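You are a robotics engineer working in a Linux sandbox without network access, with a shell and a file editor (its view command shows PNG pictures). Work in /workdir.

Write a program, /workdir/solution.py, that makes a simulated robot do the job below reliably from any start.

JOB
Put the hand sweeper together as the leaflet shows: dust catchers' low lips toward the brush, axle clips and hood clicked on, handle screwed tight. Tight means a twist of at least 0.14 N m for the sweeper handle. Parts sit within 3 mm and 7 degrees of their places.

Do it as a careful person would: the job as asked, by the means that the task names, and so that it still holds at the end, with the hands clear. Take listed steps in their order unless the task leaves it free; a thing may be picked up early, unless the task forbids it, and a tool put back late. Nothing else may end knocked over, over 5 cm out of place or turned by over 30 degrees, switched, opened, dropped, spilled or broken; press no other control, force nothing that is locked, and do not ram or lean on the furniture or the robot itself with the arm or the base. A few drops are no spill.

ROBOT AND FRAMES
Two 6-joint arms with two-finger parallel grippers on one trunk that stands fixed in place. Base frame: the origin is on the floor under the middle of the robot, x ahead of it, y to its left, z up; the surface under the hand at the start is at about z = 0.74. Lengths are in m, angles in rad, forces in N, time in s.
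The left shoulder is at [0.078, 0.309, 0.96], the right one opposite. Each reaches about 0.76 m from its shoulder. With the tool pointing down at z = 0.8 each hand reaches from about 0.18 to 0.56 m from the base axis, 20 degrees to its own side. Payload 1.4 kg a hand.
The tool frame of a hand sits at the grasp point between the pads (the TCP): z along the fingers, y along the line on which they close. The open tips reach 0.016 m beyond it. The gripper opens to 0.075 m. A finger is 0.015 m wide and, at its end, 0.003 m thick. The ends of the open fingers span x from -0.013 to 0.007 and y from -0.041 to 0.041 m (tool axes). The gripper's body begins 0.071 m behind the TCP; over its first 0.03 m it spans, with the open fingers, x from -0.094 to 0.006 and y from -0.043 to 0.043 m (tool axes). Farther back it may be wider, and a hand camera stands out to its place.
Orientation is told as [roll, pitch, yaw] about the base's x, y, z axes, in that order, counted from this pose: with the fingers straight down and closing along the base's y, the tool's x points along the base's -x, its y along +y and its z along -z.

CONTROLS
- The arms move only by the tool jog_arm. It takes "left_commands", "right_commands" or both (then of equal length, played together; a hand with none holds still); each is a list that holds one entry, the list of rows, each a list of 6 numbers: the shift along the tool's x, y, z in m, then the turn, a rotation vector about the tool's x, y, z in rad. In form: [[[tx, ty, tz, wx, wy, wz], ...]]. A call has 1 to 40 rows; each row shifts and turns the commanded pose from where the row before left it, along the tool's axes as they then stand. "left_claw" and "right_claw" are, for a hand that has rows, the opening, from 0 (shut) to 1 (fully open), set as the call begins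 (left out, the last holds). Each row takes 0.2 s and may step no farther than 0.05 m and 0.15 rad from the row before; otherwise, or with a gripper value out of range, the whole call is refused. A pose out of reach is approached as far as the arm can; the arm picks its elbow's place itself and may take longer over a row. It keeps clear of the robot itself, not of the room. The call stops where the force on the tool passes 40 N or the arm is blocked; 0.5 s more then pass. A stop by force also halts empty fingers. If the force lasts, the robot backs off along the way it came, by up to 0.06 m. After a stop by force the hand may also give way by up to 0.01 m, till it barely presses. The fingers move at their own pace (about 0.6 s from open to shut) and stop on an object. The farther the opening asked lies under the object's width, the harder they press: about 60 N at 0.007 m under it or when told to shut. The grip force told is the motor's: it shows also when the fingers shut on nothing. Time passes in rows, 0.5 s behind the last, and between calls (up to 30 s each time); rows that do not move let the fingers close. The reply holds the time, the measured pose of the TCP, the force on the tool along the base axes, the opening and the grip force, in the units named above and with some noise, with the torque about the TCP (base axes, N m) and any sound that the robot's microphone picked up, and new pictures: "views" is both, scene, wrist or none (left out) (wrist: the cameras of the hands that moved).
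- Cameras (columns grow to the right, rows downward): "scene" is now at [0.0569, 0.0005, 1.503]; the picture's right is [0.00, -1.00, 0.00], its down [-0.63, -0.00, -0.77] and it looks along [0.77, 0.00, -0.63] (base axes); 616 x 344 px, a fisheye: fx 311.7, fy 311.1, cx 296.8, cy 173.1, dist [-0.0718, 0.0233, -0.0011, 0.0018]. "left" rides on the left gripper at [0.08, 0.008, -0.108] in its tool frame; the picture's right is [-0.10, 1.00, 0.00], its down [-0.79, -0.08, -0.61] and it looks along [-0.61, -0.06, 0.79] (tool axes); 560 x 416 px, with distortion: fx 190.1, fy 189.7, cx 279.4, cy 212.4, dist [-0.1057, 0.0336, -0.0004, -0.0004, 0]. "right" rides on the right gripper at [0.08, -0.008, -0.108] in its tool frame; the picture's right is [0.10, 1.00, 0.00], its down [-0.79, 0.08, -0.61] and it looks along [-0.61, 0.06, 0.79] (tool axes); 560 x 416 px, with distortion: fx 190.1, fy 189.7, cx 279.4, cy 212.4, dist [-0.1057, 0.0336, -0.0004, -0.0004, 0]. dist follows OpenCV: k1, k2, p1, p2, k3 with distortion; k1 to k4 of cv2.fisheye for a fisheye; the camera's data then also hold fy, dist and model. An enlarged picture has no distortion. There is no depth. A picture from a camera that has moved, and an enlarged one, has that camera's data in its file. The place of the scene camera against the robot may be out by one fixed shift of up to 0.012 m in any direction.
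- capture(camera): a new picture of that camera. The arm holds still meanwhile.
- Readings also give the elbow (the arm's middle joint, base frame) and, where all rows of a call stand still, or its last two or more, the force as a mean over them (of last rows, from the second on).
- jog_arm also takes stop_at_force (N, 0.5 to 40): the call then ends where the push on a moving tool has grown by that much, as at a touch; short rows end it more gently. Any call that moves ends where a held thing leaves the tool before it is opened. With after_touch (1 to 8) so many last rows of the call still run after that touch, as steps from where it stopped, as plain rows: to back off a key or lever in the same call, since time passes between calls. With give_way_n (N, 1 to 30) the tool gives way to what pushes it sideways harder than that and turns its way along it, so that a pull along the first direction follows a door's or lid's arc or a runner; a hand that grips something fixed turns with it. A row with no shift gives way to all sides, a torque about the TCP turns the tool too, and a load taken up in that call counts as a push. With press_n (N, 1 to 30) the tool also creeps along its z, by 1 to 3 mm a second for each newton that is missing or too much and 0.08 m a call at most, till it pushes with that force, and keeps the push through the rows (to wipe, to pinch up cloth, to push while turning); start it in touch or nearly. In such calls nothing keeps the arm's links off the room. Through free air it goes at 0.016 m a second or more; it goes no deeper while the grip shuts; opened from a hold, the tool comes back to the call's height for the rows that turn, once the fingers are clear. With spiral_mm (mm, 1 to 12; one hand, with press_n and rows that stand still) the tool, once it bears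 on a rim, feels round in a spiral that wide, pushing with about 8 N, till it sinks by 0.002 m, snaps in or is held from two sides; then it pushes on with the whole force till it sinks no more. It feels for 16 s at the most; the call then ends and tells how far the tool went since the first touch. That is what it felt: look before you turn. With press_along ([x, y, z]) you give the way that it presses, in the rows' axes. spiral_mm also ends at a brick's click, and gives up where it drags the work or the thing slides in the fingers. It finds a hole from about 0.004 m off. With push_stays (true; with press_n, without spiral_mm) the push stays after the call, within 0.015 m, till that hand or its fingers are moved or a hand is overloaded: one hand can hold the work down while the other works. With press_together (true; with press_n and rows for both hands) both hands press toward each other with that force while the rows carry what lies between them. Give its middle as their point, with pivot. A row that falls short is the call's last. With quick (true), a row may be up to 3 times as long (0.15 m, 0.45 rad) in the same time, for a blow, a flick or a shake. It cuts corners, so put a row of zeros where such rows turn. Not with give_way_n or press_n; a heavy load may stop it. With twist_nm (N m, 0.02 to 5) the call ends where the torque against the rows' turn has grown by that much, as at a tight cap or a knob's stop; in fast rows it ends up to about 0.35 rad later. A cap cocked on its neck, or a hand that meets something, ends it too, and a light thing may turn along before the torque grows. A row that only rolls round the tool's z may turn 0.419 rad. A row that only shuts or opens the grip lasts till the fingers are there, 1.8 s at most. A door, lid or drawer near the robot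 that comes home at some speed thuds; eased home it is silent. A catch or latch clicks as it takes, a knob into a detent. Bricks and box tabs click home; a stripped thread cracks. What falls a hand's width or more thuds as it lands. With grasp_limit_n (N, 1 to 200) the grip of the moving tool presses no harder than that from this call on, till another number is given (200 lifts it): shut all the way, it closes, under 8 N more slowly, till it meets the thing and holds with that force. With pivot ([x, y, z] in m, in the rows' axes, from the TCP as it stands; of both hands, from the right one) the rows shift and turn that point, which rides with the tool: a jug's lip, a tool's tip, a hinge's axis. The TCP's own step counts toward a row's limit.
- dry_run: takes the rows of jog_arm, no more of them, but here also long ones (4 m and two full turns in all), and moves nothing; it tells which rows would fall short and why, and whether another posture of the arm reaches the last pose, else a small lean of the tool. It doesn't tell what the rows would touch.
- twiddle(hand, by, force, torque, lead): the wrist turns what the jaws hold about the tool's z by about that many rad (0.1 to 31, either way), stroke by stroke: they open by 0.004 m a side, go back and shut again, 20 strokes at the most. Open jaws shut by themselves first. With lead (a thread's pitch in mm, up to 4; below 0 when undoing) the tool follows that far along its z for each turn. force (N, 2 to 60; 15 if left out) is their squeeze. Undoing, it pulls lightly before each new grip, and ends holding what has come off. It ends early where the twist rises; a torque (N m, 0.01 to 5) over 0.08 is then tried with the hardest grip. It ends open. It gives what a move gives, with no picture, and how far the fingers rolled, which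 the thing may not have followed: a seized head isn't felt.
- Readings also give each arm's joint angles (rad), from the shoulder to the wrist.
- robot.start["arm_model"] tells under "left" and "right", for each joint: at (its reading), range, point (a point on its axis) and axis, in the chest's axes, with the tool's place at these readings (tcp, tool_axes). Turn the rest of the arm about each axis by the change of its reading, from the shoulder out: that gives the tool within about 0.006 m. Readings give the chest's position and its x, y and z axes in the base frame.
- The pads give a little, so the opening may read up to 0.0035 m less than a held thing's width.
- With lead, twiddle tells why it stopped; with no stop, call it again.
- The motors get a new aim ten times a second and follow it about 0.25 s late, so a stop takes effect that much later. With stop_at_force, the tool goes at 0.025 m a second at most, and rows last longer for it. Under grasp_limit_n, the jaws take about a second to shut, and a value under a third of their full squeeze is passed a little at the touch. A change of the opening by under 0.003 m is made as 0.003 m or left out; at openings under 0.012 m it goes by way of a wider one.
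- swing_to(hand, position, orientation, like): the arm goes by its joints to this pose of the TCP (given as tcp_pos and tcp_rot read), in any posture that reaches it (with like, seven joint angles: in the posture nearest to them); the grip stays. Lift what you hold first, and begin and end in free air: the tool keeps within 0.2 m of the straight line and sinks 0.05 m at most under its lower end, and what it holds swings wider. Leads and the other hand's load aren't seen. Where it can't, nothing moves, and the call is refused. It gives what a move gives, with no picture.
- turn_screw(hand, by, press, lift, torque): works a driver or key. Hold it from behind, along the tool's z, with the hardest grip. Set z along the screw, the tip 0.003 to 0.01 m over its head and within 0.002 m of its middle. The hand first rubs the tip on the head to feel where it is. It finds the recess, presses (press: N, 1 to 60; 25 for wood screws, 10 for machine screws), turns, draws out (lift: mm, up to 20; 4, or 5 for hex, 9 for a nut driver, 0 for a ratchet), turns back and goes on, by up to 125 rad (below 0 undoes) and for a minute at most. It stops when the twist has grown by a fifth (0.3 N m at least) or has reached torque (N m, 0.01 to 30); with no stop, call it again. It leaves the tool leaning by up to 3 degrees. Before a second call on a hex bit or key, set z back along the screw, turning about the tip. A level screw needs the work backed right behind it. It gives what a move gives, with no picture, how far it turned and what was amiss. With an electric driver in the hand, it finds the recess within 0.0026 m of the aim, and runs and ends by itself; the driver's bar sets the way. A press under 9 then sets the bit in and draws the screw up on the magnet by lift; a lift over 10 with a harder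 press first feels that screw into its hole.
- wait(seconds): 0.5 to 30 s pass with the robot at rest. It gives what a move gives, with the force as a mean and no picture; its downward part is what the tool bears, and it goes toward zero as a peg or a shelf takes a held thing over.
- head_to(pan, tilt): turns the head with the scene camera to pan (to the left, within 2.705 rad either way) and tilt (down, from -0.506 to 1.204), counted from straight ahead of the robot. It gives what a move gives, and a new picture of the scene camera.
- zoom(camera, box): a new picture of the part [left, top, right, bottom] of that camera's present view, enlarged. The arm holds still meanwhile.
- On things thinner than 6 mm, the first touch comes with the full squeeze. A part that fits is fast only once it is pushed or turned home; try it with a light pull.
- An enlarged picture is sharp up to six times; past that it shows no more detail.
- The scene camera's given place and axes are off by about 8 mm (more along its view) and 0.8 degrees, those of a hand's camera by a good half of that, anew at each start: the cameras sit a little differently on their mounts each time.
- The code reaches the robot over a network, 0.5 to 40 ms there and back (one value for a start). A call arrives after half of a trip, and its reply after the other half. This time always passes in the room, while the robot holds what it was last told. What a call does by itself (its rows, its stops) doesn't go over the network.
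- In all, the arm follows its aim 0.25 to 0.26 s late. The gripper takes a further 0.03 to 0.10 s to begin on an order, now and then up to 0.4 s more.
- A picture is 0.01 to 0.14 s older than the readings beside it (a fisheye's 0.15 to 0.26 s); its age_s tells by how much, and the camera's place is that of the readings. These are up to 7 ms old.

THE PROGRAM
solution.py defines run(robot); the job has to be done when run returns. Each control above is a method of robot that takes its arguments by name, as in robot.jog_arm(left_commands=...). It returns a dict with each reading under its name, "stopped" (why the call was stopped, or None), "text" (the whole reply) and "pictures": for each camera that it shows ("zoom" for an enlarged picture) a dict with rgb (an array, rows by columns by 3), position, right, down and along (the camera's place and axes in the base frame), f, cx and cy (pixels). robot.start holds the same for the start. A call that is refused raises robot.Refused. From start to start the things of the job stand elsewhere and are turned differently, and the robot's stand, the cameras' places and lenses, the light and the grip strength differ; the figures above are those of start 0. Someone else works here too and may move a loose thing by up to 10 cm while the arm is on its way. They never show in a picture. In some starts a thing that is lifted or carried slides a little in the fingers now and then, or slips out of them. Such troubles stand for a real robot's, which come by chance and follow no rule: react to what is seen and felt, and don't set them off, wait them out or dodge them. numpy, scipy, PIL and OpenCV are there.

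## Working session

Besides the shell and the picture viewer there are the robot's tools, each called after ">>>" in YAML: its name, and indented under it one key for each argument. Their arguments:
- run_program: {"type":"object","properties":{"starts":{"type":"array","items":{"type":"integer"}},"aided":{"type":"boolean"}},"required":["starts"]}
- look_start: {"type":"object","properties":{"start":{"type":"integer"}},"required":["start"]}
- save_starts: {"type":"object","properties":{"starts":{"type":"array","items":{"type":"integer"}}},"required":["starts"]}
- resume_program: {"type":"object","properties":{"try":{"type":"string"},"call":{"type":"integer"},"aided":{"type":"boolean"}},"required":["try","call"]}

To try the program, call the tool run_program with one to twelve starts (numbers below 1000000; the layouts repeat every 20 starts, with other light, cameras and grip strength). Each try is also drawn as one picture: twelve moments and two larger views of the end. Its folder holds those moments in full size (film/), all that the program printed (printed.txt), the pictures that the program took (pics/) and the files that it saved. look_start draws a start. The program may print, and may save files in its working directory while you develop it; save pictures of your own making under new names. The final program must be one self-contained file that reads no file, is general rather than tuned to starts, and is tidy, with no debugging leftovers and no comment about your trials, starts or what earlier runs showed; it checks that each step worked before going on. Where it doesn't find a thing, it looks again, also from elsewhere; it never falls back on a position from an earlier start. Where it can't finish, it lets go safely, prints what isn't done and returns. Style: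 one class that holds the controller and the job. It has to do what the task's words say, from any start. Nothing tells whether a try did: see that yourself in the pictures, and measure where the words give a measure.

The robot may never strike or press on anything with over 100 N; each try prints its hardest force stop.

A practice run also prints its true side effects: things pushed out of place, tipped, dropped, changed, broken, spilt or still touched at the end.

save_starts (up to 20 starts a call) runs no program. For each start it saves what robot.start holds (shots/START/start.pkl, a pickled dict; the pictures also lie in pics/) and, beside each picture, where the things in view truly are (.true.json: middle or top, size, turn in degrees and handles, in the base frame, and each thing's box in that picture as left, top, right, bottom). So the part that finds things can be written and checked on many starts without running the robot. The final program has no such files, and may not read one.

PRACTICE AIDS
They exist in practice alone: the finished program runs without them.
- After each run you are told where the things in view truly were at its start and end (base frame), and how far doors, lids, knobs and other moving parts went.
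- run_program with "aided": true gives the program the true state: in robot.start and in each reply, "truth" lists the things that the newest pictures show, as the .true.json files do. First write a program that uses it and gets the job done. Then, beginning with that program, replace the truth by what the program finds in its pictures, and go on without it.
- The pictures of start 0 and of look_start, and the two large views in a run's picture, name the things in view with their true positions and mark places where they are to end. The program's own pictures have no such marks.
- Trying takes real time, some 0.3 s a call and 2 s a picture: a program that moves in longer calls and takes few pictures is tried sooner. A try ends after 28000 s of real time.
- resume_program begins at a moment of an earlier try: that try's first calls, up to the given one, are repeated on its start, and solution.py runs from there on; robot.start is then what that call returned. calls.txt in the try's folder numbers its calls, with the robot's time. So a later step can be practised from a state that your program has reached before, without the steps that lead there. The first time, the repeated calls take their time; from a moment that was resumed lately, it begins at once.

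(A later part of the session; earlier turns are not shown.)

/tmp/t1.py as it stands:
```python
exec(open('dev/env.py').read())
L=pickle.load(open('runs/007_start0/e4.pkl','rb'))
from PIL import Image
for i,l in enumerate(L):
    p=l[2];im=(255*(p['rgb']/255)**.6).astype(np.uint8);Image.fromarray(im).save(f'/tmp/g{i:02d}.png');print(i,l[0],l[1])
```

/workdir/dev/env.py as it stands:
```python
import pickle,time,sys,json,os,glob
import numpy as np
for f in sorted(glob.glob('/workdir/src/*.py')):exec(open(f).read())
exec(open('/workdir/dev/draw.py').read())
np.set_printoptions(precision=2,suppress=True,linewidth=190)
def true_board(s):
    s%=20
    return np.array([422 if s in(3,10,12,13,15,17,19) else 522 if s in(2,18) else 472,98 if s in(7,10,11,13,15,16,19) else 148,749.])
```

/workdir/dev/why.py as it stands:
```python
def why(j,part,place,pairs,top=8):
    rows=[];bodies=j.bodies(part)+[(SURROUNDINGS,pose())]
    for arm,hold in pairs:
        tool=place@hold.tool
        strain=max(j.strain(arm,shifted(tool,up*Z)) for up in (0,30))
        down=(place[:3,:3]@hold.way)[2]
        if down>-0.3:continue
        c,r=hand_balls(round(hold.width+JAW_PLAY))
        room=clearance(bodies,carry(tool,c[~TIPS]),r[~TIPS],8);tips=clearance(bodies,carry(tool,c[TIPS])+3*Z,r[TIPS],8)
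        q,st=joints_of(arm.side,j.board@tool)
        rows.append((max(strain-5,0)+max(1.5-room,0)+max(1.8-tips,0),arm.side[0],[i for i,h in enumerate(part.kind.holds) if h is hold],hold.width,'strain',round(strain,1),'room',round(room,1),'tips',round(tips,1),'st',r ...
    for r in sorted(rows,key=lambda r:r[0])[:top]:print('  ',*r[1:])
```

```bash
cd /workdir; cat dev/harness.py; cat dev/t1.py; cat dev/sum.sh dev/lg.sh; ls runs/047_start68; grep -h -o -i "TEXT.*" runs/047_*/printed.txt | cut -c1-200 | sort | uniq -c | sort -rn | head -20
```

```text
# ================= development harness
import os, pickle, sys, time
np.set_printoptions(precision=2, suppress=True, linewidth=200)
KINDS = {k.name: k for k in (WHEEL, ROLLER, CLIP, CATCHER, COMB, HOOD, HANDLE)}


def draw(view, bodies, others=(), sc=1, spacing=4, im=None, col=(0, 255, 0)):
    if im is None:
        im = (255 * (view.rgb / 255) ** .7).astype(np.uint8)
        im = np.ascontiguousarray(cv2.resize(im, None, fx=sc, fy=sc, interpolation=cv2.INTER_CUBIC)[:, :, ::-1])
    if bodies:
        s = edge_samples(view, bodies, list(others), spacing, most=6000)
        for u in s.pixels: cv2.circle(im, tuple(((u + .5) * sc * 16 - 8).astype(int)), 8, col, -1, cv2.LINE_8, 4)
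    return im


class Counted:
    KNOWN = None
    def __init__(s, robot, n=0):
        s._r, s.n, s.start, s.Refused, s.t, s.trace = robot, n, robot.start, robot.Refused, 0, []
        s.truth = robot.start.get('truth')
    def __getattr__(s, name):
        def call(**kw):
            s.n += 1
            r = getattr(s._r, name)(**kw)
            s.t = r.get('time_s', s.t)
            s.truth = r.get('truth') or s.truth
            s.last = r
            odd = {k: v for k, v in r.items() if v and k not in ('text', 'pictures', 'truth', 'time_s') and not k.startswith(('left_', 'right_', 'chest', 'head')) and 'joints allow' not in k and not k.startswith(('stops so', 'stopped in'))}; odd.pop('stops so far', 0)
            extra = [l for l in r.get('text', '').split('\n') if l.strip() and not l.startswith(('left', 'right', 'chest', 'head', 'time_s', 'heard'))]
            extra = [l for l in extra if not l.startswith(('mean', 'stopped', 'stops so'))]; extra = [l for l in extra if 'stops so far' not in l]
            if extra and name not in ('zoom', 'capture', 'head_to'): print(f'      #{s.n} {name} TEXT', extra, file=LOG)
            if odd: print(f'      #{s.n} {name}', odd, file=LOG)
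            return r
        return call


class Saver(pickle.Pickler):
    def persistent_id(s, o):
        for k in KINDS.values():
            if o is k: return ('kind', k.name)
            if o is k.form: return ('form', k.name)
            if type(o) is SimpleNamespace and hasattr(o, 'way') and any(h is o for h in k.holds):
                for i, h in enumerate(k.holds):
                    if h is o: return ('hold', k.name, i)
            if type(o) is np.ndarray and o.shape == (4, 4):
                for i, g in enumerate(k.goals):
                    if g is o: return ('goal', k.name, i)


class Loader(pickle.Unpickler):
    def persistent_load(s, p):
        k = KINDS[p[1]]
        return k if p[0] == 'kind' else k.form if p[0] == 'form' else k.holds[p[2]] if p[0] == 'hold' else k.goals[p[2]]


def eul(T): return np.r_[T[:3, 3], Rotation.from_matrix(T[:3, :3]).as_euler('xyz', degrees=True)]


class GiveUp(Exception): pass


class Dev(SweeperJob):
    pending = None
    def __init__(s, robot, resume=None):
        os.makedirs('ov', exist_ok=True); os.makedirs('ck', exist_ok=True)
        if resume:
            s.__dict__.update(Loader(open(resume, 'rb')).load())
            s.ground.form, s.frame.form = board_shape(), frame_shape()
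            for a in s.arms: a.__dict__.setdefault('push', 0); a.__dict__.setdefault('unsure', False); a.__dict__.setdefault('unseen', 0); a.__dict__.setdefault('astray', False)
            for p in s.parts: p.failed = collections.Counter(); p.__dict__.setdefault('awkward', False); p.__dict__.setdefault('pulls', 0)
            for a in s.arms:
                a.__dict__.setdefault('play', 0)
                if hasattr(a, 'hold'): a.hold.__dict__.setdefault('onward', [])
            s.robot = Counted(robot, int(os.path.basename(resume)[:-4]))
        else:
            super().__init__(Counted(robot))
            for a in s.arms: a.lens.rgb = None
    def say(s, *a): print(f'#{s.robot.n} t{s.robot.t:.0f}', *a, file=LOG, flush=True)
    def checkpoint(s, tag=''):
        s.flush()
        Saver(open(f'ck/{s.robot.n}.pkl', 'wb')).dump({k: v for k, v in s.__dict__.items() if k not in ('robot', 'pending')})
        s.say('== checkpoint', tag)
    def flush(s):
        if s.pending:
            n, v = s.pending; s.pending = None
            B = s.bodies(); H = s.hands()
            im = draw(v, B[:2], B[2:] + H, sc=1.3, spacing=7)
            im = draw(v, B[2:], B[:2] + H, sc=1.3, im=im, col=(255, 0, 255))
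            im = draw(v, H, B, sc=1.3, im=im, col=(255, 255, 0), spacing=7)
            cv2.putText(im, str(n), (4, 18), 0, .6, (255, 255, 255), 2)
            cv2.imwrite(f'ov/{n:04d}.jpg', im, [1, 88])
            pickle.dump(dict(view=SimpleNamespace(**{**vars(v), 'hidden_by': [], 'rgb': cv2.imencode('.jpg', v.rgb.astype(np.uint8), [1, 97])[1]}), hands=[(a.opening, s.where(a)) for a in s.arms], frame=s.frame.pose,
                             parts=[(p.kind.name, p.pose) for p in s.parts]), open(f'ov/{n:04d}.pkl', 'wb'))
    def picture(s, *a, **k):
        if sys._getframe(1).f_code.co_name == 'look' and len(a) == 1: return super().picture(*a, **k)
        s.flush(); v = super().picture(*a, **k); s.pending = (s.robot.n, v); return v
    def send(s, arm, aims, opening=None, **k):
        s.flush()
        try: super().send(arm, aims, opening, **k)
        finally:
            s.robot.trace.append((s.robot.n, arm.side, len(aims), arm.goal, arm.joints, arm.lead, arm.lags, joints_of(arm.side, arm.aim)[0], arm.force, arm.opening, s.robot.last.get(arm.side + '_wrist_torque')))
            if VERBOSE > 1: s.say('   send', arm.side, len(aims), 'op', round(arm.opening, 1), 'miss', gap(tool_of(arm.side, arm.goal), tool_of(arm.side, arm.joints)), 'F', arm.force)
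    def find_mount(s, arm):
        f = super().find_mount(arm); s.pending = None
        s.say('mount', arm.side, round(f.share, 2), f.count, screw_of(inverse(arm.told_mount) @ arm.mount))
    def look(s, arm, *a, **k):
        FITS.clear(); b = s.where(arm); v = super().look(arm, *a, **k)
        if VERBOSE: s.say(' look' if v.sure else ' look UNSURE', arm.side, FITS, 'at', s.where(arm)[:3, 3], 'surprise', gap(b, s.where(arm)))
        return v
    def refit(s, view, part, *a):
        FITS.clear(); b = part.pose; r = super().refit(view, part, *a)
        if VERBOSE: s.say('  refit', part.kind.name, FITS, eul(part.pose), 'by', gap(b, part.pose))
        return r
    def find_again(s, view, part):
        FITS.clear(); b = part.pose
        try: super().find_again(view, part)
        finally: s.say('  find', part.kind.name, FITS, None if part.pose is None else eul(part.pose))
    def refit_frame(s, view):
        super().refit_frame(view)
        if VERBOSE: s.say('  frame', eul(s.frame.pose))
    def refit_load(s, view, arm, *a):
        FITS.clear(); b = arm.load.pose; r = super().refit_load(view, arm, *a)
        if VERBOSE: s.say('  load', FITS, 'in frame', eul(inverse(s.frame.pose) @ arm.load.pose), 'by', gap(b, arm.load.pose), 'op', round(arm.opening, 1))
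        return r
    def pick(s, arm, part, hold):
        s.say('PICK', arm.side, part.kind.name, eul(part.pose), 'tool', eul(part.pose @ hold.tool @ pose(axes=DOWN))[3:])
        return super().pick(arm, part, hold)
    def pull(s, arm, part, hold, place):
        s.say('PULL', arm.side, part.kind.name, eul(part.pose), 'tool', eul(part.pose @ hold.tool @ pose(axes=DOWN)), hold.stroke, 'to', eul(place))
        return super().pull(arm, part, hold, place)
    def let_go(s, arm, *a):
        if arm.load: s.say(' LET GO at', eul(inverse(s.frame.pose) @ arm.load.pose), 'F', arm.force)
        super().let_go(arm, *a)
    def plan(s, part, goal):
        t = time.process_time(); r = super().plan(part, goal)
        s.say('plan', part.kind.name, r and (round(r.cost, 1), r.first.arm.side, r.then, eul(r.place)), 'cpu', round(time.process_time() - t, 1)); return r
    def recover(s):
        s.flush(); s.checkpoint('recover'); super().recover()
    def insist(s, step, *d):
        def logged(*d):
            try: return step(*d)
            except Setback as e:
                s.say('SETBACK', e); s.setbacks = getattr(s, 'setbacks', 0) + 1
                if s.setbacks > MAXSET: raise GiveUp()
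                raise
        super().insist(logged, *d); s.checkpoint(d[0].name if d and hasattr(d[0], 'name') else '')
    def spot_missing(s, views):
        lost = [p for p in s.parts if p.pose is None]; FITS.clear(); super().spot_missing(views)
        s.say('spotted', [(p.kind.name, None if p.pose is None else eul(p.pose)) for p in lost])
    def swing(s, arm, tool, yaws, pace):
        super().swing(arm, tool, yaws, pace); s.say(' swing', arm.side, yaws[0], yaws[-1], 'twist', arm.twist, 'F', arm.force, 'op', round(arm.opening, 1), s.robot.last[arm.side + '_finger_force'])
    def press(s, arm):
        s.say(' PRESS from', eul(inverse(s.frame.pose) @ arm.load.pose)); n = len(s.robot.trace)
        try: return super().press(arm)
        finally: s.say(' pressed', [t[8].round().tolist() for t in s.robot.trace[n:]], eul(inverse(s.frame.pose) @ arm.load.pose))
    def glide(s, arm, place):
        super().glide(arm, place); s.gl.append(gap(place, arm.load.pose)[:3].round(1).tolist())
    def fit_in(s, arm, place):
        s.gl = []; b = gap(place, arm.load.pose)
        r = super().fit_in(arm, place)
        s.say(' SUNK' if r else ' CAUGHT', arm.load.kind.name, arm.side[0], round(math.degrees(math.acos(-s.where(arm)[2, 2]))), 'from', b.round(1), 'to', gap(place, arm.load.pose).round(1), 'push', arm.push, s.gl)
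        return r
    def check_seat(s, arm, part):
        try: super().check_seat(arm, part)
        finally: s.say('  seat', part.kind.name, FITS[-2:])
    def grip(s, arm, part, hold, place):
        s.say(' GRIP miss', screw_of(inverse(place @ hold.tool) @ s.where(arm))); super().grip(arm, part, hold, place)
    def guarded(s, f):
        import traceback
        try: f()
        except GiveUp: print('gave up')
        except Exception: traceback.print_exc(file=LOG); print('CRASH', traceback.format_exc().split('\n')[-2][:150])
        s.finish()
    def finish(s):
        s.flush(); pickle.dump(s.robot.trace, open('trace.pkl', 'wb'))
        s.say('cpu', round(time.process_time()), 'offsets', [np.degrees(a.offsets) for a in s.arms], 'board', eul(s.board), 'lags', [(a.lags * 1e3).round().tolist() for a in s.arms])


FITS = []
LOG = open('log.txt', 'a')
VERBOSE = 1
MAXSET = 6
_wide = wide_fit
_fp = fit_part
def fit_part(view, kind, place, *a):
    f = _fp(view, kind, place, *a)
    if sys._getframe(1).f_code.co_name == 'hand_over': print('      handover fit', round(f.share, 2), f.count, screw_of(inverse(place) @ f.pose), file=LOG)
    return f
def wide_fit(*a, **k):
    f = _wide(*a, **k); FITS.append((round(float(f.share), 2), f.count)); return f
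def run(robot):
    j=Dev(robot);j.guarded(j.run)
#!/bin/sh
for d in /workdir/runs/$1*; do echo "== $(basename $d)"; grep "SETBACK\|CAUGHT\|JIGGLE\|'stopped'\|thud\|crack\|rror\|TEXT" $d/log.txt | sed 's/array//g; s/  */ /g; s/\[ /[/g' | cut -c1-${2:-130} | head -${3:-25}; grep -v '^ \|^$' $d/printed.txt | tail -1 | cut -c1-200; done
#!/bin/sh
# lg.sh RUN_start [from to] [width]
awk -v a=${2:-0} -v b=${3:-99999} '{n=$1; sub("#","",n); if(n+0>=a && n+0<=b) print}' /workdir/runs/$1/log.txt | sed 's/array//g; s/np.float64//g; s/  */ /g; s/\[ /[/g' | cut -c1-${4:-170}
calls.txt
ck
film
film.png
log.txt
ov
pics
printed.txt
solution.py
trace.pkl
```

```bash
cd /workdir; for r in runs/047_*; do echo == $r; grep -i -E "stroke|twist" $r/printed.txt | tail -4 | cut -c1-200; done; df -h /workdir | tail -1
```

```text
== runs/047_start50
== runs/047_start53
== runs/047_start54
== runs/047_start56
== runs/047_start59
== runs/047_start60
== runs/047_start64
== runs/047_start68
== runs/047_start69
== runs/047_start72
== runs/047_start77
== runs/047_start78
/dev/vda        252G  4.6G   77G   6% /
```

```bash
cd /workdir; for r in runs/047_*; do echo == $r; grep -E "swing" $r/log.txt | awk '{for(i=1;i<=NF;i++) if($i=="twist") printf "%s/%s ", $(i+1), $NF} END{print ""}' | cut -c1-600; done; grep -h TEXT runs/047_*/log.txt | cut -c1-200 | head
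```

```text
== runs/047_start50
0.03/55.9 0.06/21.5 -0.02/0.0 0.05/21.4 -0.03/0.0 0.05/20.4 -0.02/0.0 0.06/21.4 -0.02/0.1 0.1/20.1 0.0/0.1 0.05/20.8 -0.02/0.1 0.04/21.1 0.0/0.0 0.07/20.8 0.0/0.2 0.37/22.1 0.03/0.0 0.28/20.8 0.0/0.1 0.35/25.5 -0.02/0.0 0.41/31.9 
== runs/047_start53
0.0/52.0 0.07/18.9 -0.03/0.1 0.05/20.3 0.0/0.0 0.06/19.3 -0.05/0.1 0.08/20.0 -0.03/0.1 0.07/20.3 -0.03/0.1 0.06/19.1 0.0/0.1 0.07/19.9 -0.01/0.1 0.06/19.6 0.0/0.0 0.27/18.2 0.03/0.0 0.34/30.2 -0.03/0.0 0.35/28.0 -0.04/0.1 0.57/39.3 
== runs/047_start54
0.11/53.5 0.02/20.0 -0.01/0.0 0.07/20.5 -0.02/0.1 0.06/19.7 -0.05/0.0 0.08/20.1 -0.06/0.0 0.08/20.9 -0.04/0.2 0.04/19.6 -0.04/0.1 0.03/19.5 -0.02/0.1 0.02/19.5 -0.03/0.0 0.27/19.0 -0.02/0.0 0.32/25.5 0.01/0.0 0.36/30.9 
== runs/047_start56
0.08/56.2 0.01/21.9 -0.08/0.0 0.08/20.6 -0.01/0.2 0.04/21.0 -0.04/0.1 0.04/20.0 -0.03/0.1 0.1/20.1 0.0/0.0 0.06/20.6 0.01/0.0 0.09/19.9 0.02/0.0 0.02/20.2 -0.03/0.1 0.25/20.2 0.0/0.1 0.32/24.7 -0.06/0.0 0.56/32.1 
== runs/047_start59
0.03/55.0 0.11/20.7 -0.04/0.1 0.03/21.5 -0.01/0.0 0.06/20.5 -0.04/0.0 0.06/20.7 0.01/0.1 0.03/20.9 -0.04/0.1 0.04/20.7 -0.02/0.0 0.04/22.0 -0.02/0.2 0.06/20.4 -0.02/0.0 0.24/20.7 0.02/0.0 0.29/25.2 -0.01/0.1 0.36/31.7 
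== runs/047_start60
0.09/60.2 0.07/18.1 -0.04/0.1 0.07/17.9 -0.04/0.0 0.06/18.0 -0.04/0.2 0.07/17.5 -0.01/0.0 0.07/17.3 -0.03/0.0 0.06/18.0 -0.02/0.1 0.08/17.4 -0.05/0.1 0.07/18.6 -0.05/0.1 0.24/17.6 -0.02/0.0 0.2/28.6 -0.07/0.0 0.42/33.4 0.0/0.0 0.5/34.3 
== runs/047_start64
0.02/58.2 0.06/17.3 0.03/0.2 0.03/17.7 -0.02/0.1 0.04/17.3 -0.03/0.0 0.03/17.3 -0.01/0.1 0.08/17.3 0.0/0.0 0.03/17.8 -0.01/0.1 0.05/17.1 -0.03/0.1 0.0/17.7 -0.04/0.2 0.3/18.3 -0.07/0.1 0.34/26.8 -0.03/0.1 0.34/33.9 -0.02/0.0 0.47/32.9 
== runs/047_start68
0.07/53.5 0.07/20.4 0.0/0.1 0.02/18.8 0.0/0.0 0.1/20.2 -0.02/0.1 0.02/19.9 -0.01/0.1 0.06/19.6 -0.02/0.0 0.06/19.4 -0.04/0.0 0.09/19.8 -0.03/0.0 0.02/19.1 0.02/0.1 0.24/19.6 -0.02/0.0 0.26/26.5 -0.03/0.2 0.32/31.0 -0.02/0.0 0.51/41.3 
== runs/047_start69
0.09/56.8 0.07/20.9 -0.03/0.0 0.07/21.4 -0.08/0.1 0.06/21.6 0.0/0.0 0.02/19.5 -0.02/0.2 0.03/21.8 -0.01/0.1 0.06/20.7 -0.01/0.0 0.04/20.0 -0.08/0.1 0.04/20.9 -0.02/0.1 0.19/20.3 -0.05/0.1 0.27/21.2 -0.03/0.1 0.29/25.8 -0.02/0.0 0.31/32.3 -0.03/0.0 0.39/37.7 
== runs/047_start72
0.03/52.0 0.08/19.0 0.0/0.0 0.05/20.0 -0.02/0.1 0.05/19.8 -0.02/0.1 0.0/19.7 -0.02/0.1 0.03/20.9 -0.05/0.0 0.03/19.2 -0.01/0.0 0.04/20.1 -0.01/0.1 0.04/19.9 -0.02/0.1 0.23/18.4 0.01/0.1 0.24/24.6 -0.03/0.0 0.27/32.2 -0.02/0.0 0.32/40.6 0.01/0.0 0.79/52.4 
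== runs/047_start77
0.09/57.4 0.06/20.0 0.01/0.0 0.09/22.0 -0.06/0.1 0.04/22.1 -0.04/0.0 0.06/21.2 -0.01/0.1 0.06/21.8 -0.01/0.0 0.01/21.3 0.0/0.0 0.06/20.7 -0.03/0.0 0.05/21.2 -0.04/0.0 0.25/21.4 -0.02/0.0 0.31/26.8 -0.08/0.2 0.39/32.7 
== runs/047_start78
0.05/55.2 0.09/21.2 -0.08/0.0 0.02/20.5 -0.02/0.1 0.02/20.4 -0.06/0.1 0.04/21.3 -0.03/0.0 0.04/21.4 -0.08/0.1 0.05/20.5 -0.04/0.1 0.04/21.7 -0.03/0.0 0.04/19.3 -0.06/0.1 0.22/20.6 -0.06/0.1 0.26/27.7 -0.06/0.1 0.49/31.1 
```

```bash
cd /workdir; dev/lg.sh 047_start69 170 185 220; echo; dev/lg.sh 047_start78 200 345 200
```

```text
#176 t318 PRESS from [3.27 80.04 30.25 0.05 -0.11 179.98]
 #178 jog_arm {'stopped': 'stopped in row 2 (left hand): the arm was blocked; the commanded pose is now the measured one'}
 #179 jog_arm {'stopped': 'stopped in row 6 (left hand): the arm was blocked; the commanded pose is now the measured one', 'heard': 'snap'}
#179 t323 pressed [[1.0, 0.0, 12.0], [1.0, 0.0, 2.0], [-2.0, 0.0, 6.0]] [3.08 80.21 27.15 0.13 0.58 179.94]
#179 t323 SUNK axle clip l 40 from [-1.8 0.4 19.4 0.1 0.4 0.1] to [3.1 -0.8 -0.9 -0.1 -0.6 -0.1] push 0 [[-0.6, -0.0, -2.4], [-1.6, 0.1, -1.5], [-0.3, -0.0, -0.4], [1.1, -0.1, 1.3], [3.3, -1.0, 3.2]]
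#179 t323 LET GO at [3.08 80.21 27.15 0.13 0.58 179.94] F [-2.1 0.2 6.5]
#182 t327 == checkpoint axle clip
#182 t327 plan axle clip ((30.2), 'right', 'pull', ([83.07, -188.37, 5.2 , 96.5 , 0. , 54.7 ])) cpu 5.3
#182 t327 PULL right axle clip [134.48 -219.18 5.23 96.44 -0.07 56.95] tool [157.16 -236.71 19.24 0. -42. -4.56] [-56.29 32.5 0. ] to [83.07 -188.37 5.2 96.5 0. 54.7 ]

#201 t392 PRESS from [-0.35 80.9 29.11 0.19 -0.91 179.95]
 #204 jog_arm {'heard': 'snap'}
#205 t396 pressed [[-2.0, 0.0, 11.0], [-1.0, 1.0, 18.0], [-3.0, -1.0, 23.0], [-1.0, -1.0, 1.0]] [0.08 81.38 28. 0.03 -0.97 -179.98]
#205 t396 SUNK axle clip l 19 from [-1.5 0.4 16.5 -0.1 0.6 -0. ] to [0.1 0.4 -0. -0. 1. 0. ] push 0 [[-1.5, 0.4, -0.5], [0.6, -0.0, -0.4], [1.6, 0.0, 1.8], [-0.1, 0.1, -2.4], [-0.4, -0.1, 2.1]]
#205 t396 LET GO at [0.08 81.38 28. 0.03 -0.97 -179.98] F [-1.1 -1.3 1.3]
#208 t400 == checkpoint axle clip
#208 t400 plan axle clip ((50.7), 'right', 'pull', ([128.91, -248.14, 5.2 , 96.5 , 0. , 115.9 ])) cpu 2.4
#208 t400 PULL right axle clip [152.91 -193.03 5.23 96.56 0.04 98.34] tool [165.51 -172.29 17.4 45.9 -22.52 -46.42] [-34. -58.89 0. ] to [128.91 -248.14 5.2 96.5 0. 115.9 ]
#212 t412 look right [(0.97, 154)] at [158.52 -178.08 58.65] surprise [-4.36 -3.27 -3.8 -0.87 0.55 0.16]
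#212 t412 look right [(0.97, 154)] at [158.52 -178.08 58.65] surprise [-4.54 -3.21 -3.44 -0.88 0.6 0.2 ]
#212 t412 find axle clip [(0.94, 166), (0.54, 183), (0.54, 183), (0.94, 166), (0.42, 184)] [154.53 -192.83 6.65 109.26 0.2 101.04]
#212 t412 SETBACK the axle clip lies otherwise than it seemed
#212 t412 == checkpoint recover
#214 t421 plan axle clip ((48.3), 'right', 'pull', ([95.61, -186.39, 5.2 , 96.5 , 0. , 86.07])) cpu 2.8
#214 t421 PULL right axle clip [154.53 -192.83 6.65 109.26 0.2 101.04] tool [176.63 -199.78 17.4 45.9 -22.52 -73.53] [-62. 0. 0.] to [95.61 -186.39 5.2 96.5 0. 86.07]
#216 t429 look right [(1.0, 39)] at [174.23 -201.33 60.07] surprise [-0.93 1.63 0.62 0.11 -0.02 0.25]
#216 t429 find axle clip [(0.87, 140), (0.41, 139), (0.87, 140), (0.41, 139)] [154.16 -193.2 6.93 109.17 0.03 101.42]
#219 t432 look right [(0.9, 91)] at [175.87 -199.97 40.27] surprise [-0.2 -0.11 -2.88 -0.09 0.25 -0.02]
#220 t432 look right [(0.9, 91)] at [175.87 -199.97 40.27] surprise [-0.55 -0.3 -2.81 -0.12 0.23 -0. ]
#220 t432 refit axle clip [(0.89, 156)] [154.25 -192.95 7.38 109.25 0.31 101.19] by [0.08 0.25 0.45 -0.29 0.03 -0.23]
#226 t443 look right [(0.93, 192)] at [126.56 -201.05 57.19] surprise [0.46 -1.32 -1.26 0.04 0.13 -0.07]
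#226 t443 find axle clip [(0.5, 217), (0.88, 187), (0.08, 212), (0.88, 192), (0.87, 186)] [125.42 -192.71 5.28 96.18 -0.04 95.61]
#226 t443 plan axle clip ((37.6), 'right', 'pull', ([104.01, -197.44, 5.2 , 96.5 , 0. , 55.33])) cpu 2.9
#226 t443 PULL right axle clip [125.42 -192.71 5.28 96.18 -0.04 95.61] tool [144.48 -250.75 18.48 37.95 -19.55 -73.57] [-71. 0. 0.] to [104.01 -197.44 5.2 96.5 0. 55.33]
#228 t451 look right [(0.87, 112)] at [143.34 -252.15 95.06] surprise [0.22 -0.62 2.44 0.04 -0.1 0.09]
#228 t451 find axle clip [(0.95, 130), (0.95, 130), (0.96, 130), (0.97, 130)] [125.3 -192.38 5.25 96.23 0.03 95.6 ]
#231 t455 look right [(0.91, 117)] at [141.34 -252.21 33.98] surprise [-0.45 0.73 -0.72 0.11 0.18 0.16]
#231 t455 refit axle clip [(0.83, 203)] [124.6 -192.31 5.99 95.31 -0.37 96.01] by [-0.7 0.07 0.74 0.49 -0.88 0.4 ]
#233 t457 look right [(0.93, 111)] at [140.42 -250.59 34.27] surprise [-0.36 0.06 -0.95 0.05 0.13 0.14]
#233 t457 refit axle clip [(0.84, 205)] [123.89 -192.01 6.78 95.24 -0.83 96.45] by [-0.72 0.3 0.79 0.46 -0.01 0.44]
#237 t460 look right [(0.85, 116)] at [146.26 -251.49 47.56] surprise [0.35 -1.58 0.77 0.01 0.02 -0.04]
#237 t460 refit axle clip [(0.9, 185)] [123.72 -192.15 7.11 95.74 -1.13 96.69] by [-0.17 -0.14 0.33 0.24 0.53 0.26]
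#241 t469 look right [(0.93, 209)] at [84.15 -250.35 63.08] surprise [0.29 -0.53 0.34 -0.16 0.12 -0.13]
#241 t469 find axle clip [(0.79, 151), (0.88, 192), (0.88, 192), (0.89, 193), (0.89, 192)] [102.18 -190.24 5.3 96.15 -0.12 67.03]
#241 t469 plan axle clip ((31.8), 'right', 'pull', ([67.93, -205.87, 5.2 , 96.5 , -0. , 35.93])) cpu 5.0
#241 t469 PULL right axle clip [102.18 -190.24 5.3 96.15 -0.12 67.03] tool [93.85 -247.6 19.24 0. -42. 45.03] [-68. 0. 0.] to [67.93 -205.87 5.2 96.5 -0. 35.93]
#243 t483 look right [(0.94, 341)] at [94.99 -248.25 62.31] surprise [1.38 -1.58 0.92 -0.07 -0.57 -0.25]
#243 t483 find axle clip [(0.89, 152), (0.86, 152), (0.89, 151), (0.87, 152)] [102.55 -189.77 5.21 96.23 -0.1 66.88]
#247 t489 look right [(0.88, 387)] at [92.9 -246.89 41.54] surprise [-0.86 0.05 -0.83 0.02 0.06 0.05]
#247 t489 refit axle clip [(0.78, 144)] [102.65 -189.62 5.24 95.72 -0.08 66.79] by [0.11 0.15 0.04 -0.23 -0.47 -0.09]
#253 t500 look right [(0.86, 475)] at [37.68 -245.95 63.94] surprise [-1.12 -0.15 0.91 0.02 0.05 -0.04]
#253 t500 find axle clip [(0.31, 119), (0.33, 174), (0.37, 159), (0.93, 116), (0.93, 136), (0.9, 130), (0.68, 144), (0.91, 145), (0.91, 131), (0.53, 140), (0.49, 125), (0.55, 128), (0.35, 141), (0.28,
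#253 t500 plan axle clip (12.7, 'right', 'pass', ([-116.72, -153.35, 116.81, 31.7 , 15.36, 112.76])) cpu 0.2
#253 t500 PICK right axle clip [104.81 -196.57 5.2 96.43 -0.14 28.52] tool [7.43 -29.93 24.82]
#255 t516 look right [(0.95, 404)] at [51.05 -231.84 61.46] surprise [-0.09 2.12 0.84 0.13 -0.01 0.26]
#255 t516 find axle clip [(0.9, 126), (0.88, 124), (0.89, 126), (0.88, 124)] [104.63 -196.92 5.26 96.38 -0.17 28.52]
#257 t520 look right [(0.93, 394)] at [51.84 -235.05 41.34] surprise [0.52 -1.3 0.03 0.12 0.07 -0.04]
#257 t520 refit axle clip [(0.86, 118)] [104.45 -196.87 5.36 96.24 -0.26 28.6 ] by [-0.18 0.06 0.1 -0.08 -0.14 0.08]
#260 t525 GRIP miss [-1.42 -1.7 -0.89 0.1 -0.64 0.02]
 #262 jog_arm {'stopped': 'stopped in row 6 (right hand): the held thing left the tool; the commanded pose is now the measured one'}
#262 t528 SETBACK the right arm stopped: stopped in row 6 (right hand): the held thing left the tool; the commanded pose is now the measured one
#262 t528 == checkpoint recover
#269 t536 spotted [('axle clip', ([106.49, -200.79, 6.83, 112.95, -0.63, 28.76]))]
#269 t536 plan axle clip ((31.5), 'right', 'pull', ([64.55, -195.08, 5.2 , 96.5 , 0. , 0.95])) cpu 6.0
#269 t536 PULL right axle clip [106.49 -200.79 6.83 112.95 -0.63 28.76] tool [67.12 -242.62 19.24 0. -42. 46.84] [-58.89 34. 0. ] to [64.55 -195.08 5.2 96.5 0. 0.95]
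#271 t564 look right [(0.82, 435)] at [69.17 -243.8 63.51] surprise [-1.46 0.64 0.28 -0.09 0.02 0.01]
#271 t564 find axle clip [(0.95, 166), (0.5, 152), (0.42, 172), (0.95, 169), (0.49, 151)] [102.91 -198.49 11.59 112.71 -0.43 28.11]
#275 t570 look right [(0.87, 413)] at [62.84 -238.8 47.55] surprise [-0.78 0.43 -0.44 0.06 0.01 0.09]
#275 t570 refit axle clip [(0.93, 177)] [102.98 -198.49 11.72 112.69 -0.36 28.12] by [0.08 0. 0.13 -0.05 0.05 0.01]
#281 t582 look right [(0.89, 532)] at [14.19 -211.84 67.86] surprise [-0.49 -0.8 -0.17 -0.08 0.07 -0.18]
#281 t582 find axle clip [(0.46, 188), (0.4, 173), (0.41, 167), (0.98, 137), (0.96, 152), (0.96, 147), (0.89, 181), (0.96, 151), (0.96, 149), (0.61, 167), (0.53, 145), (0.56, 149), (0.34, 137), (0.36,
#281 t582 plan axle clip (21.1, 'right', 'pass', ([-116.31, -152.57, 116.99, 37.37, 12.63, 128.52])) cpu 0.2
#281 t582 PICK right axle clip [100.81 -200.18 5.22 96.36 -0.2 7.23] tool [9.5 -47.81 0.18]
#283 t600 look right [(0.8, 155)] at [149.77 -201.84 62.46] surprise [-0.95 -0.49 -0.67 -0.22 0.21 0.21]
#283 t600 find axle clip [(0.79, 161), (0.77, 154), (0.8, 161), (0.77, 154)] [100.41 -200.66 5.41 96.2 -0.31 7.09]
#285 t603 look right [(0.86, 153)] at [150.54 -202.27 42. ] surprise [-0.2 -0.31 0.07 0.03 0.03 0.08]
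#285 t603 refit axle clip [(0.77, 203)] [99.29 -201.33 5.99 95.15 -0.27 7.23] by [-1.11 -0.67 0.58 -1.05 -0.09 0.13]
#286 t606 GRIP miss [0.6 -0.08 -0.64 0.33 -0.04 0.09]
#289 t609 look right [(0.83, 115)] at [148.64 -197.58 48.51] surprise [-1.1 1.38 -0.62 0.05 0.04 0.09]
#289 t609 load [(0.8, 226)] in frame [60.34 -200.4 36.63 93.53 -0.27 7.91] by [0.29 -0.6 0.51 -1.35 0.37 0.73] op 5.2
#289 t609 plan axle clip (10.9, 'right', 'pass', ([-116.22, -152.01, 116.84, 36.83, 13.01, 127.96])) cpu 0.1
#292 t621 look right [(0.91, 272)] at [-152.9 -119.35 116.94] surprise [-0.05 0.36 3.34 0.42 0.12 0.19]
#292 t621 load [(0.92, 130)] in frame [-155.82 -152.01 116.4 37.45 11.01 129.35] by [1.33 1.11 -1.65 1.17 1.4 1.62] op 5.1
#294 t626 look left [(0.94, 375)] at [-83.21 -95.89 189.59] surprise [0.37 -0.43 -1.27 0.22 0.14 0.18]
#296 t629 look left [(0.96, 299)] at [-100.8 -121.09 154.65] surprise [-0.7 0.36 -0.43 0.07 -0.05 -0.02]
#298 t632 look left [(0.96, 291)] at [-101.05 -123.24 151.19] surprise [0.23 0.12 1.29 -0.04 -0.25 0.01]
#299 t634 GRIP miss [1.52 -0.67 1.19 0.12 0.21 -0.25]
#302 t639 SETBACK the fingers missed the axle clip
#302 t639 == checkpoint recover
#304 t644 plan axle clip (10.9, 'right', 'pass', ([-116.51, -153.06, 117.5 , 37.98, 11.35, 129.52])) cpu 0.1
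#306 t645 look right [(0.91, 266)] at [-157.2 -121.67 115.59] surprise [-1.71 -0.46 -0.35 -0. 0.17 0.26]
#306 t645 load [(0.9, 132)] in frame [-159.98 -154.04 115.23 38.46 11.32 129.83] by [-0.02 0.1 -0.07 0.02 0.18 -0.02] op 5.1
#308 t651 look left [(0.96, 364)] at [-88.75 -95.8 188.68] surprise [-0.47 -0.16 -0.96 0.1 0.17 -0.04]
#310 t654 look left [(0.94, 302)] at [-105.1 -122.99 151.44] surprise [-0.65 0.25 -0.96 0.12 0.04 -0.01]
#312 t656 look left [(0.96, 291)] at [-105.11 -125.26 149.83] surprise [-0. 0.5 0.48 0.02 -0.13 0.01]
#313 t658 GRIP miss [1.76 -0.04 0.68 0.04 -0.04 -0.14]
#314 t660 LET GO at [-159.68 -155.13 114.19 39.47 11.41 130.2 ] F [1.18 0.74 -1.31]
#319 t670 look left [(0.96, 311)] at [-116.42 -136.4 130.46] surprise [-0.82 0.28 -0.2 0.04 0.05 -0.01]
#319 t670 load [(0.75, 142)] in frame [-160.62 -156.37 113.56 38.82 11.95 130.43] by [0.66 -1.35 0.19 -0.12 -1.03 0.43] op 5.0
#319 t670 plan axle clip (2.4, 'left', 'put', ([40.15, -81.03, 27.95, -0.02, -0.02, -179.93])) cpu 0.0
#321 t676 look left [(0.88, 511)] at [29.64 -80.65 81.49] surprise [-0.4 -1.27 -0.4 0.15 0.24 -0.48]
#321 t676 load [(0.76, 145)] in frame [-2.63 -80.88 57.16 -0.81 -0.74 179.38] by [-0.95 0.17 0.77 0.46 0.26 -0.01] op 5.0
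#323 t680 look left [(0.85, 520)] at [29.24 -80.85 69.22] surprise [-0.03 0.31 -0.53 0.14 0.16 0.16]
#323 t680 frame [40.04 -0.03 -0.02 0.02 0.01 0.06]
#323 t680 load [(0.8, 147)] in frame [-3.16 -81.14 45.16 -0.56 -0.59 179.8 ] by [-0.23 0.03 0.25 0.1 0. -0.02] op 5.0
#325 t683 look left [(0.83, 498)] at [30.39 -78.89 67.36] surprise [0.49 1.21 -0.32 0.15 0.1 0.22]
#325 t683 frame [40.05 -0.04 -0.03 0.02 0.01 0.05]
#325 t683 load [(0.82, 148)] in frame [-2.12 -79.13 43.56 -0.52 -0.43 -179.98] by [-0.17 0.07 0.23 0.12 -0.03 0. ] op 5.0
#327 t686 look left [(0.84, 483)] at [29.96 -79.33 66.92] surprise [0.42 0.56 0.02 0.14 -0.03 0.18]
#327 t686 frame [40.06 -0.05 -0.05 0.02 0.01 0.05]
#327 t686 load [(0.8, 149)] in frame [-2.83 -79.64 43.31 -0.38 -0.63 -179.99] by [-0.18 0.02 0.19 0.06 0.04 -0.02] op 5.0
#329 t689 look left [(0.85, 480)] at [29.95 -79.31 66.75] surprise [0.23 0.36 -0.41 0.13 0.01 0.17]
#329 t689 frame [40.07 -0.05 -0.06 0.02 0.01 0.05]
#329 t689 load [(0.79, 149)] in frame [-2.99 -79.57 43.33 -0.44 -0.64 -179.98] by [-0.15 0.03 0.17 0.06 0.01 -0.01] op 5.0
#331 t692 look left [(0.85, 481)] at [29.88 -79.28 66.63] surprise [0.32 0.36 -0.24 0.13 0.01 0.23]
#331 t692 frame [40.09 -0.06 -0.07 0.02 0.01 0.04]
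#331 t692 load [(0.79, 150)] in frame [-3.23 -79.47 43.36 -0.53 -0.69 -179.96] by [-0.17 0.06 0.14 0.08 0.04 0.02] op 5.0
#335 t698 PRESS from [-0.15 -80.85 29.79 -0.48 -0.45 179.93]
 #338 jog_arm {'stopped': 'stopped in row 2 (left hand): the arm was blocked; the commanded pose is now the measured one', 'heard': 'snap'}
#338 t701 pressed [[-2.0, 1.0, 12.0], [-0.0, -1.0, 19.0], [2.0, -1.0, 6.0]] [-0.58 -79.9 28.1 -0.72 -0.46 179.85]
#338 t701 SUNK axle clip l 29 from [-3.2 1.5 15.4 0.5 0.7 0. ] to [-0.6 1.1 0.1 0.7 0.5 -0.2] push 0 [[-3.2, 1.5, -1.6], [-0.0, -0.1, -1.4], [0.5, -0.2, 0.4], [0.1, -0.3, 2.2], [-0.1, 0.1, 2.8]]
#338 t701 LET GO at [-0.58 -79.9 28.1 -0.72 -0.46 179.85] F [1.6 -1.2 6.5]
#341 t705 == checkpoint axle clip
#341 t705 plan dust catcher (18.1, 'left', 'lay', ([-80., 216., 0., 0., 0., -150.])) cpu 0.9
#341 t705 plan dust catcher (18.1, 'left', 'lay', ([-120., 216., 0., 0., 0., 180.])) cpu 0.5
#341 t705 PICK left dust catcher [-49.86 275.52 -0.01 0.16 -0.23 0.08] tool [-0.23 -10.16 90.12]
```

```bash
cd /workdir; cat dev/off.py; echo ------; cat dev/cover.py; echo ------; cat dev/drops.py; echo -----; cat dev/sub.py; ls shots | head -30; ls runs/047_start68/pics | head; head -12 runs/047_start68/calls.txt | cut -c1-150
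```

```text
# offline access to the job: exec this, then j=job('runs/..../ck/N.pkl')
import glob,os,sys,json
os.chdir('/tmp')
for f in sorted(glob.glob('/workdir/src/*.py'))+['/workdir/dev/harness.py']:exec(open(f).read())
os.chdir('/workdir');LOG=sys.stdout
def job(ck):
    os.chdir('/tmp');j=Dev(SimpleNamespace(start={},Refused=Exception),'/workdir/'+ck);os.chdir('/workdir');return j
def load_pic(f):
    from PIL import Image
    p=json.load(open(f[:-4]+'.json'));p['rgb']=np.array(Image.open(f).convert('RGB'));return p
def true_board(s):
    s%=20
    return np.array([422 if s in(3,10,12,13,15,17,19) else 522 if s in(2,18) else 472,98 if s in(7,10,11,13,15,16,19) else 148,749.])
def load_view(run,n):
    d=pickle.load(open(f'/workdir/runs/{run}/ov/{n:04d}.pkl','rb'))
    if 'view' in d:
        v=d['view'];v.rgb=cv2.imdecode(v.rgb,1).astype(np.float32)
    else:
        k=sorted(glob.glob(f'/workdir/runs/{run}/ov/*.pkl')).index(f'/workdir/runs/{run}/ov/{n:04d}.pkl')
        f=[f for f in sorted(glob.glob(f'/workdir/runs/{run}/pics/*.png')) if int(os.path.basename(f)[:3]) not in(0,3,8,10)][k]
        v=view_of(load_pic(f));v.pose=d['pose']
    v.hidden_by=[(hand_shape(round(o,1)),T) for o,T in d['hands']]
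    v.bodies=[(board_shape(),pose()),(frame_shape(),d['frame'])]+[(KINDS[k].form,T) for k,T in d['parts'] if T is not None]
    v.parts=d['parts'];v.tools=[T for o,T in d['hands']]
    return v
def matched(v,form,T,B,name,size=(600,600),pad=15):
    s=edge_samples(v,[(form,T)],B+v.hidden_by,4.0);o,st=edge_candidates(v,s,3)
    ok=((np.abs(o)<1.2)&(st>0.3)).any(1)
    px=pixels_of(v,carry(T,form.dots));lo=np.maximum(px.min(0)-pad,0).astype(int);hi=np.minimum(px.max(0)+pad,v.size).astype(int)
    sc=min(size[0]/(hi-lo)[0],size[1]/(hi-lo)[1])
    im=draw(v,[],sc=sc)
    for u,k,w in zip(s.pixels,ok,s.weight):cv2.circle(im,tuple(((u+.5)*sc*16-8).astype(int)),int(8+20*w),(0,200,0) if k else (0,0,255),-1,cv2.LINE_AA,4)
    cv2.imwrite(name,im[int(lo[1]*sc):int(hi[1]*sc),int(lo[0]*sc):int(hi[0]*sc)]);return name
def hcat(files,out='/tmp/m.jpg'):
    ims=[cv2.imread(f) for f in files];h=max(i.shape[0] for i in ims)
    cv2.imwrite(out,np.hstack([np.pad(i,((0,h-i.shape[0]),(0,4),(0,0))) for i in ims]))
------
exec(open('/workdir/dev/off.py').read());exec(open('/workdir/dev/why.py').read())
def layout(s):
    j=job(f'runs/028_start{s}/ck/9.pkl' if 1<=s<=12 else f'runs/031_start{s or 20}/ck/9.pkl');j.board=pose(true_board(s))
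    for a in j.arms:a.joints=a.goal=joints_of(a.side,pose(REST[a.side],DOWN))[0]
    j.say=lambda *a:None
    return j
def simulate(j,sorts=LEAFLET,talk=True):
    out=[];ok=True
    for sort in LEAFLET:
        for goal in sort.goals:
            if any(p.goal is goal for p in j.parts):continue
            if sort not in sorts:
                p=next(p for p in j.parts if p.kind is sort and p.goal is None);p.goal=goal;p.pose=j.frame.pose@goal;continue
            txt=''
            for step in range(9):
                loose=[a.load for a in j.arms if a.load] or [p for p in j.parts if p.kind is sort and p.goal is None]
                routes=[(r,p) for p in loose[:2] for r in [j.plan(p,goal)] if r]
                if not routes:
                    txt+=' NONE';ok=False
                    if talk:
                        for p in loose:print('   no route',sort.name,eul(p.pose));why(j,p,p.pose,[(a,h) for a in j.arms for h in sort.holds],3)
                    p=loose[0];p.goal=goal;p.pose=j.frame.pose@goal
                    for a in j.arms:a.load=None
                    break
                r,p=min(routes,key=lambda x:x[0].cost);a=r.first.arm
                if r.then=='pull':
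                    h=r.first.hold;txt+=f' PULL{a.side[0]}({r.cost:.0f},{eul(p.pose@h.tool@pose(axes=DOWN)).round()},{h.stroke.round()})';p.pose=r.place;p.pulls+=1;txt+=f'{eul(p.pose).round()}'
                elif a.load is None:
                    p.pose=r.first.place;a.load=p;a.hold=r.first.hold;a.grip=inverse(a.hold.tool);p.stands=False;txt+=f' {a.side[0]}{a.hold.width:g}({r.cost:.0f})'
                elif r.then=='pass':
                    t=r.taker.arm;t.load=p;t.hold=r.taker.hold;t.grip=inverse(t.hold.tool);a.load=None;txt+=f'>{t.side[0]}{t.hold.width:g}'
                elif r.then=='lay':p.pose=r.place;a.load=None;txt+=' lay'
                else:p.goal=goal;p.pose=j.frame.pose@goal;a.load=None;break
            else:txt+=' LOOP';ok=False
            out.append(sort.name.split()[-1][:4]+txt)
    return ok,' | '.join(out)
if __name__=='__main__' and len(sys.argv)>1 and sys.argv[1]!='lib':
    for s in eval(sys.argv[1]):
        t=time.time();j=layout(s);ok,txt=simulate(j,eval(sys.argv[2]) if len(sys.argv)>2 else LEAFLET);print(s,txt,f'{time.time()-t:.0f}s',flush=True)
------
import sys,warnings;warnings.simplefilter('ignore');args=sys.argv[1:];sys.argv=['x','lib']
exec(open('/workdir/dev/cover.py').read())
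sort=eval(args[0]);rng=np.random.default_rng(int(args[2]) if len(args)>2 else 0)
for k in range(int(args[1])):
    s=int(rng.integers(20));j=layout(s)
    for so in LEAFLET[:LEAFLET.index(sort)]:
        for g in so.goals:
            p=next(p for p in j.parts if p.kind is so and p.goal is None);p.goal=g;p.pose=j.frame.pose@g
    ps=[p for p in j.parts if p.kind is sort]
    for p,g in zip(ps[1:],sort.goals[:-1]):p.goal=g;p.pose=j.frame.pose@g
    p=ps[0];p.stands=False;B=j.bodies(p)
    for _ in range(200):
        lie=sort.lies[int(rng.integers(len(sort.lies)))] if sort is not COMB else sort.flat[int(rng.integers(2))]
        T=shifted(turned(lie,rng.uniform(0,360)*Z),(rng.uniform(-130,130),rng.uniform(-350,100),0))
        d=carry(T,sort.form.dots)+2.5*Z
        if clearance(B,d,np.zeros(len(d)),1)>0:break
    p.pose=T;t=time.time();e=eul(T).round()
    ok,txt=simulate(j,[sort],talk=False);print(s,e,txt,f'{time.time()-t:.0f}s',flush=True)
-----
def sub(f,a,b,n=1):
    f={'a':'src/a_geom.py','b':'src/b_model.py','c':'src/c_vision.py','d':'src/d_job.py','h':'dev/harness.py'}.get(f,f)
    f='/workdir/'+f;s=open(f).read();assert a in s,(f,a);assert n==0 or s.count(a)==1,('many',f,a);open(f,'w').write(s.replace(a,b))
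def cut(f,a,b,new=''):
    f='/workdir/'+{'a':'src/a_geom.py','b':'src/b_model.py','c':'src/c_vision.py','d':'src/d_job.py','h':'dev/harness.py'}.get(f,f)
    s=open(f).read();i=s.index(a);j=s.index(b,i) if b else len(s);open(f,'w').write(s[:i]+new+s[j:])
0
1
10
11
12
13
14
15
16
17
18
19
2
3
4
5
6
7
8
9
000_left.json
000_left.png
000_right.json
000_right.png
000_scene.json
000_scene.png
003_scene.json
003_scene.png
004_zoom.json
004_zoom.png
1 1.5 s jog_arm
2 3.7 s jog_arm
3 4.9 s head_to
4 7.0 s zoom
5 9.0 s zoom
6 40.3 s jog_arm
7 40.4 s zoom
8 42.4 s jog_arm
9 42.4 s zoom
10 46.7 s jog_arm
11 46.7 s capture
12 50.9 s jog_arm
```

View /workdir/runs/047_start68/pics/003_scene.png

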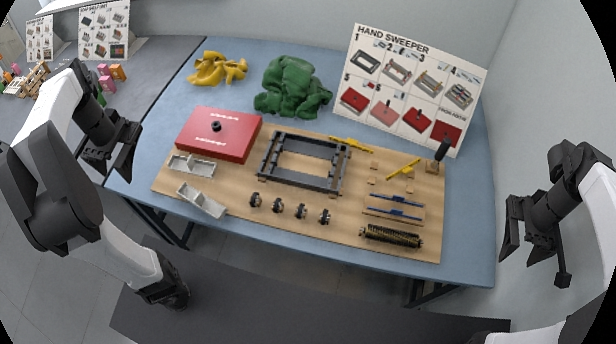

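```bash
cd /workdir; python3 - <<'E'
import json,glob
for s in range(20):
    t=json.load(open(glob.glob(f'shots/{s}/pics/*scene.true.json')[0]))
    if s==0: print(json.dumps(t)[:1500])
E
```

```text
{"time_s": 0.0, "things": [{"name": "brush roller", "centre": [0.352, -0.117, 0.769], "size": [0.037, 0.037, 0.169], "yaw": 0.0, "tilt": 90, "foot_top_z": [0.748, 0.791], "box": [318, 312, 385, 331]}, {"name": "sweeper wheel", "centre": [0.362, 0.238, 0.769], "size": [0.04, 0.04, 0.024], "yaw": 0.0, "tilt": 90, "foot_top_z": [0.747, 0.792], "box": [205, 309, 216, 324]}, {"name": "sweeper wheel", "centre": [0.362, 0.178, 0.769], "size": [0.04, 0.04, 0.024], "yaw": 0.0, "tilt": 90, "foot_top_z": [0.747, 0.792], "box": [228, 311, 239, 326]}, {"name": "sweeper wheel", "centre": [0.362, 0.118, 0.769], "size": [0.04, 0.04, 0.024], "yaw": 0.0, "tilt": 90, "foot_top_z": [0.747, 0.792], "box": [252, 311, 263, 327]}, {"name": "sweeper wheel", "centre": [0.362, 0.058, 0.769], "size": [0.04, 0.04, 0.024], "yaw": 0.0, "tilt": 90, "foot_top_z": [0.747, 0.792], "box": [276, 312, 287, 328]}, {"name": "brush comb", "centre": [0.417, -0.117, 0.769], "size": [0.151, 0.003, 0.036], "yaw": -90.0, "tilt": 0, "foot_top_z": [0.751, 0.787], "box": [320, 294, 378, 303]}, {"name": "brush comb", "centre": [0.457, -0.117, 0.769], "size": [0.151, 0.003, 0.036], "yaw": -90.0, "tilt": 0, "foot_top_z": [0.751, 0.787], "box": [319, 282, 375, 291]}, {"name": "dust catcher", "centre": [0.331, 0.354, 0.772], "size": [0.15, 0.041, 0.046], "yaw": 84.0, "tilt": 0, "foot_top_z": [0.749, 0.795], "box": [141, 307, 200, 337]}, {"name": "dust catcher", "centre": [0.422, 0.423, 0.772], "size": [0.15, 0.041, 0.046], "yaw"
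```

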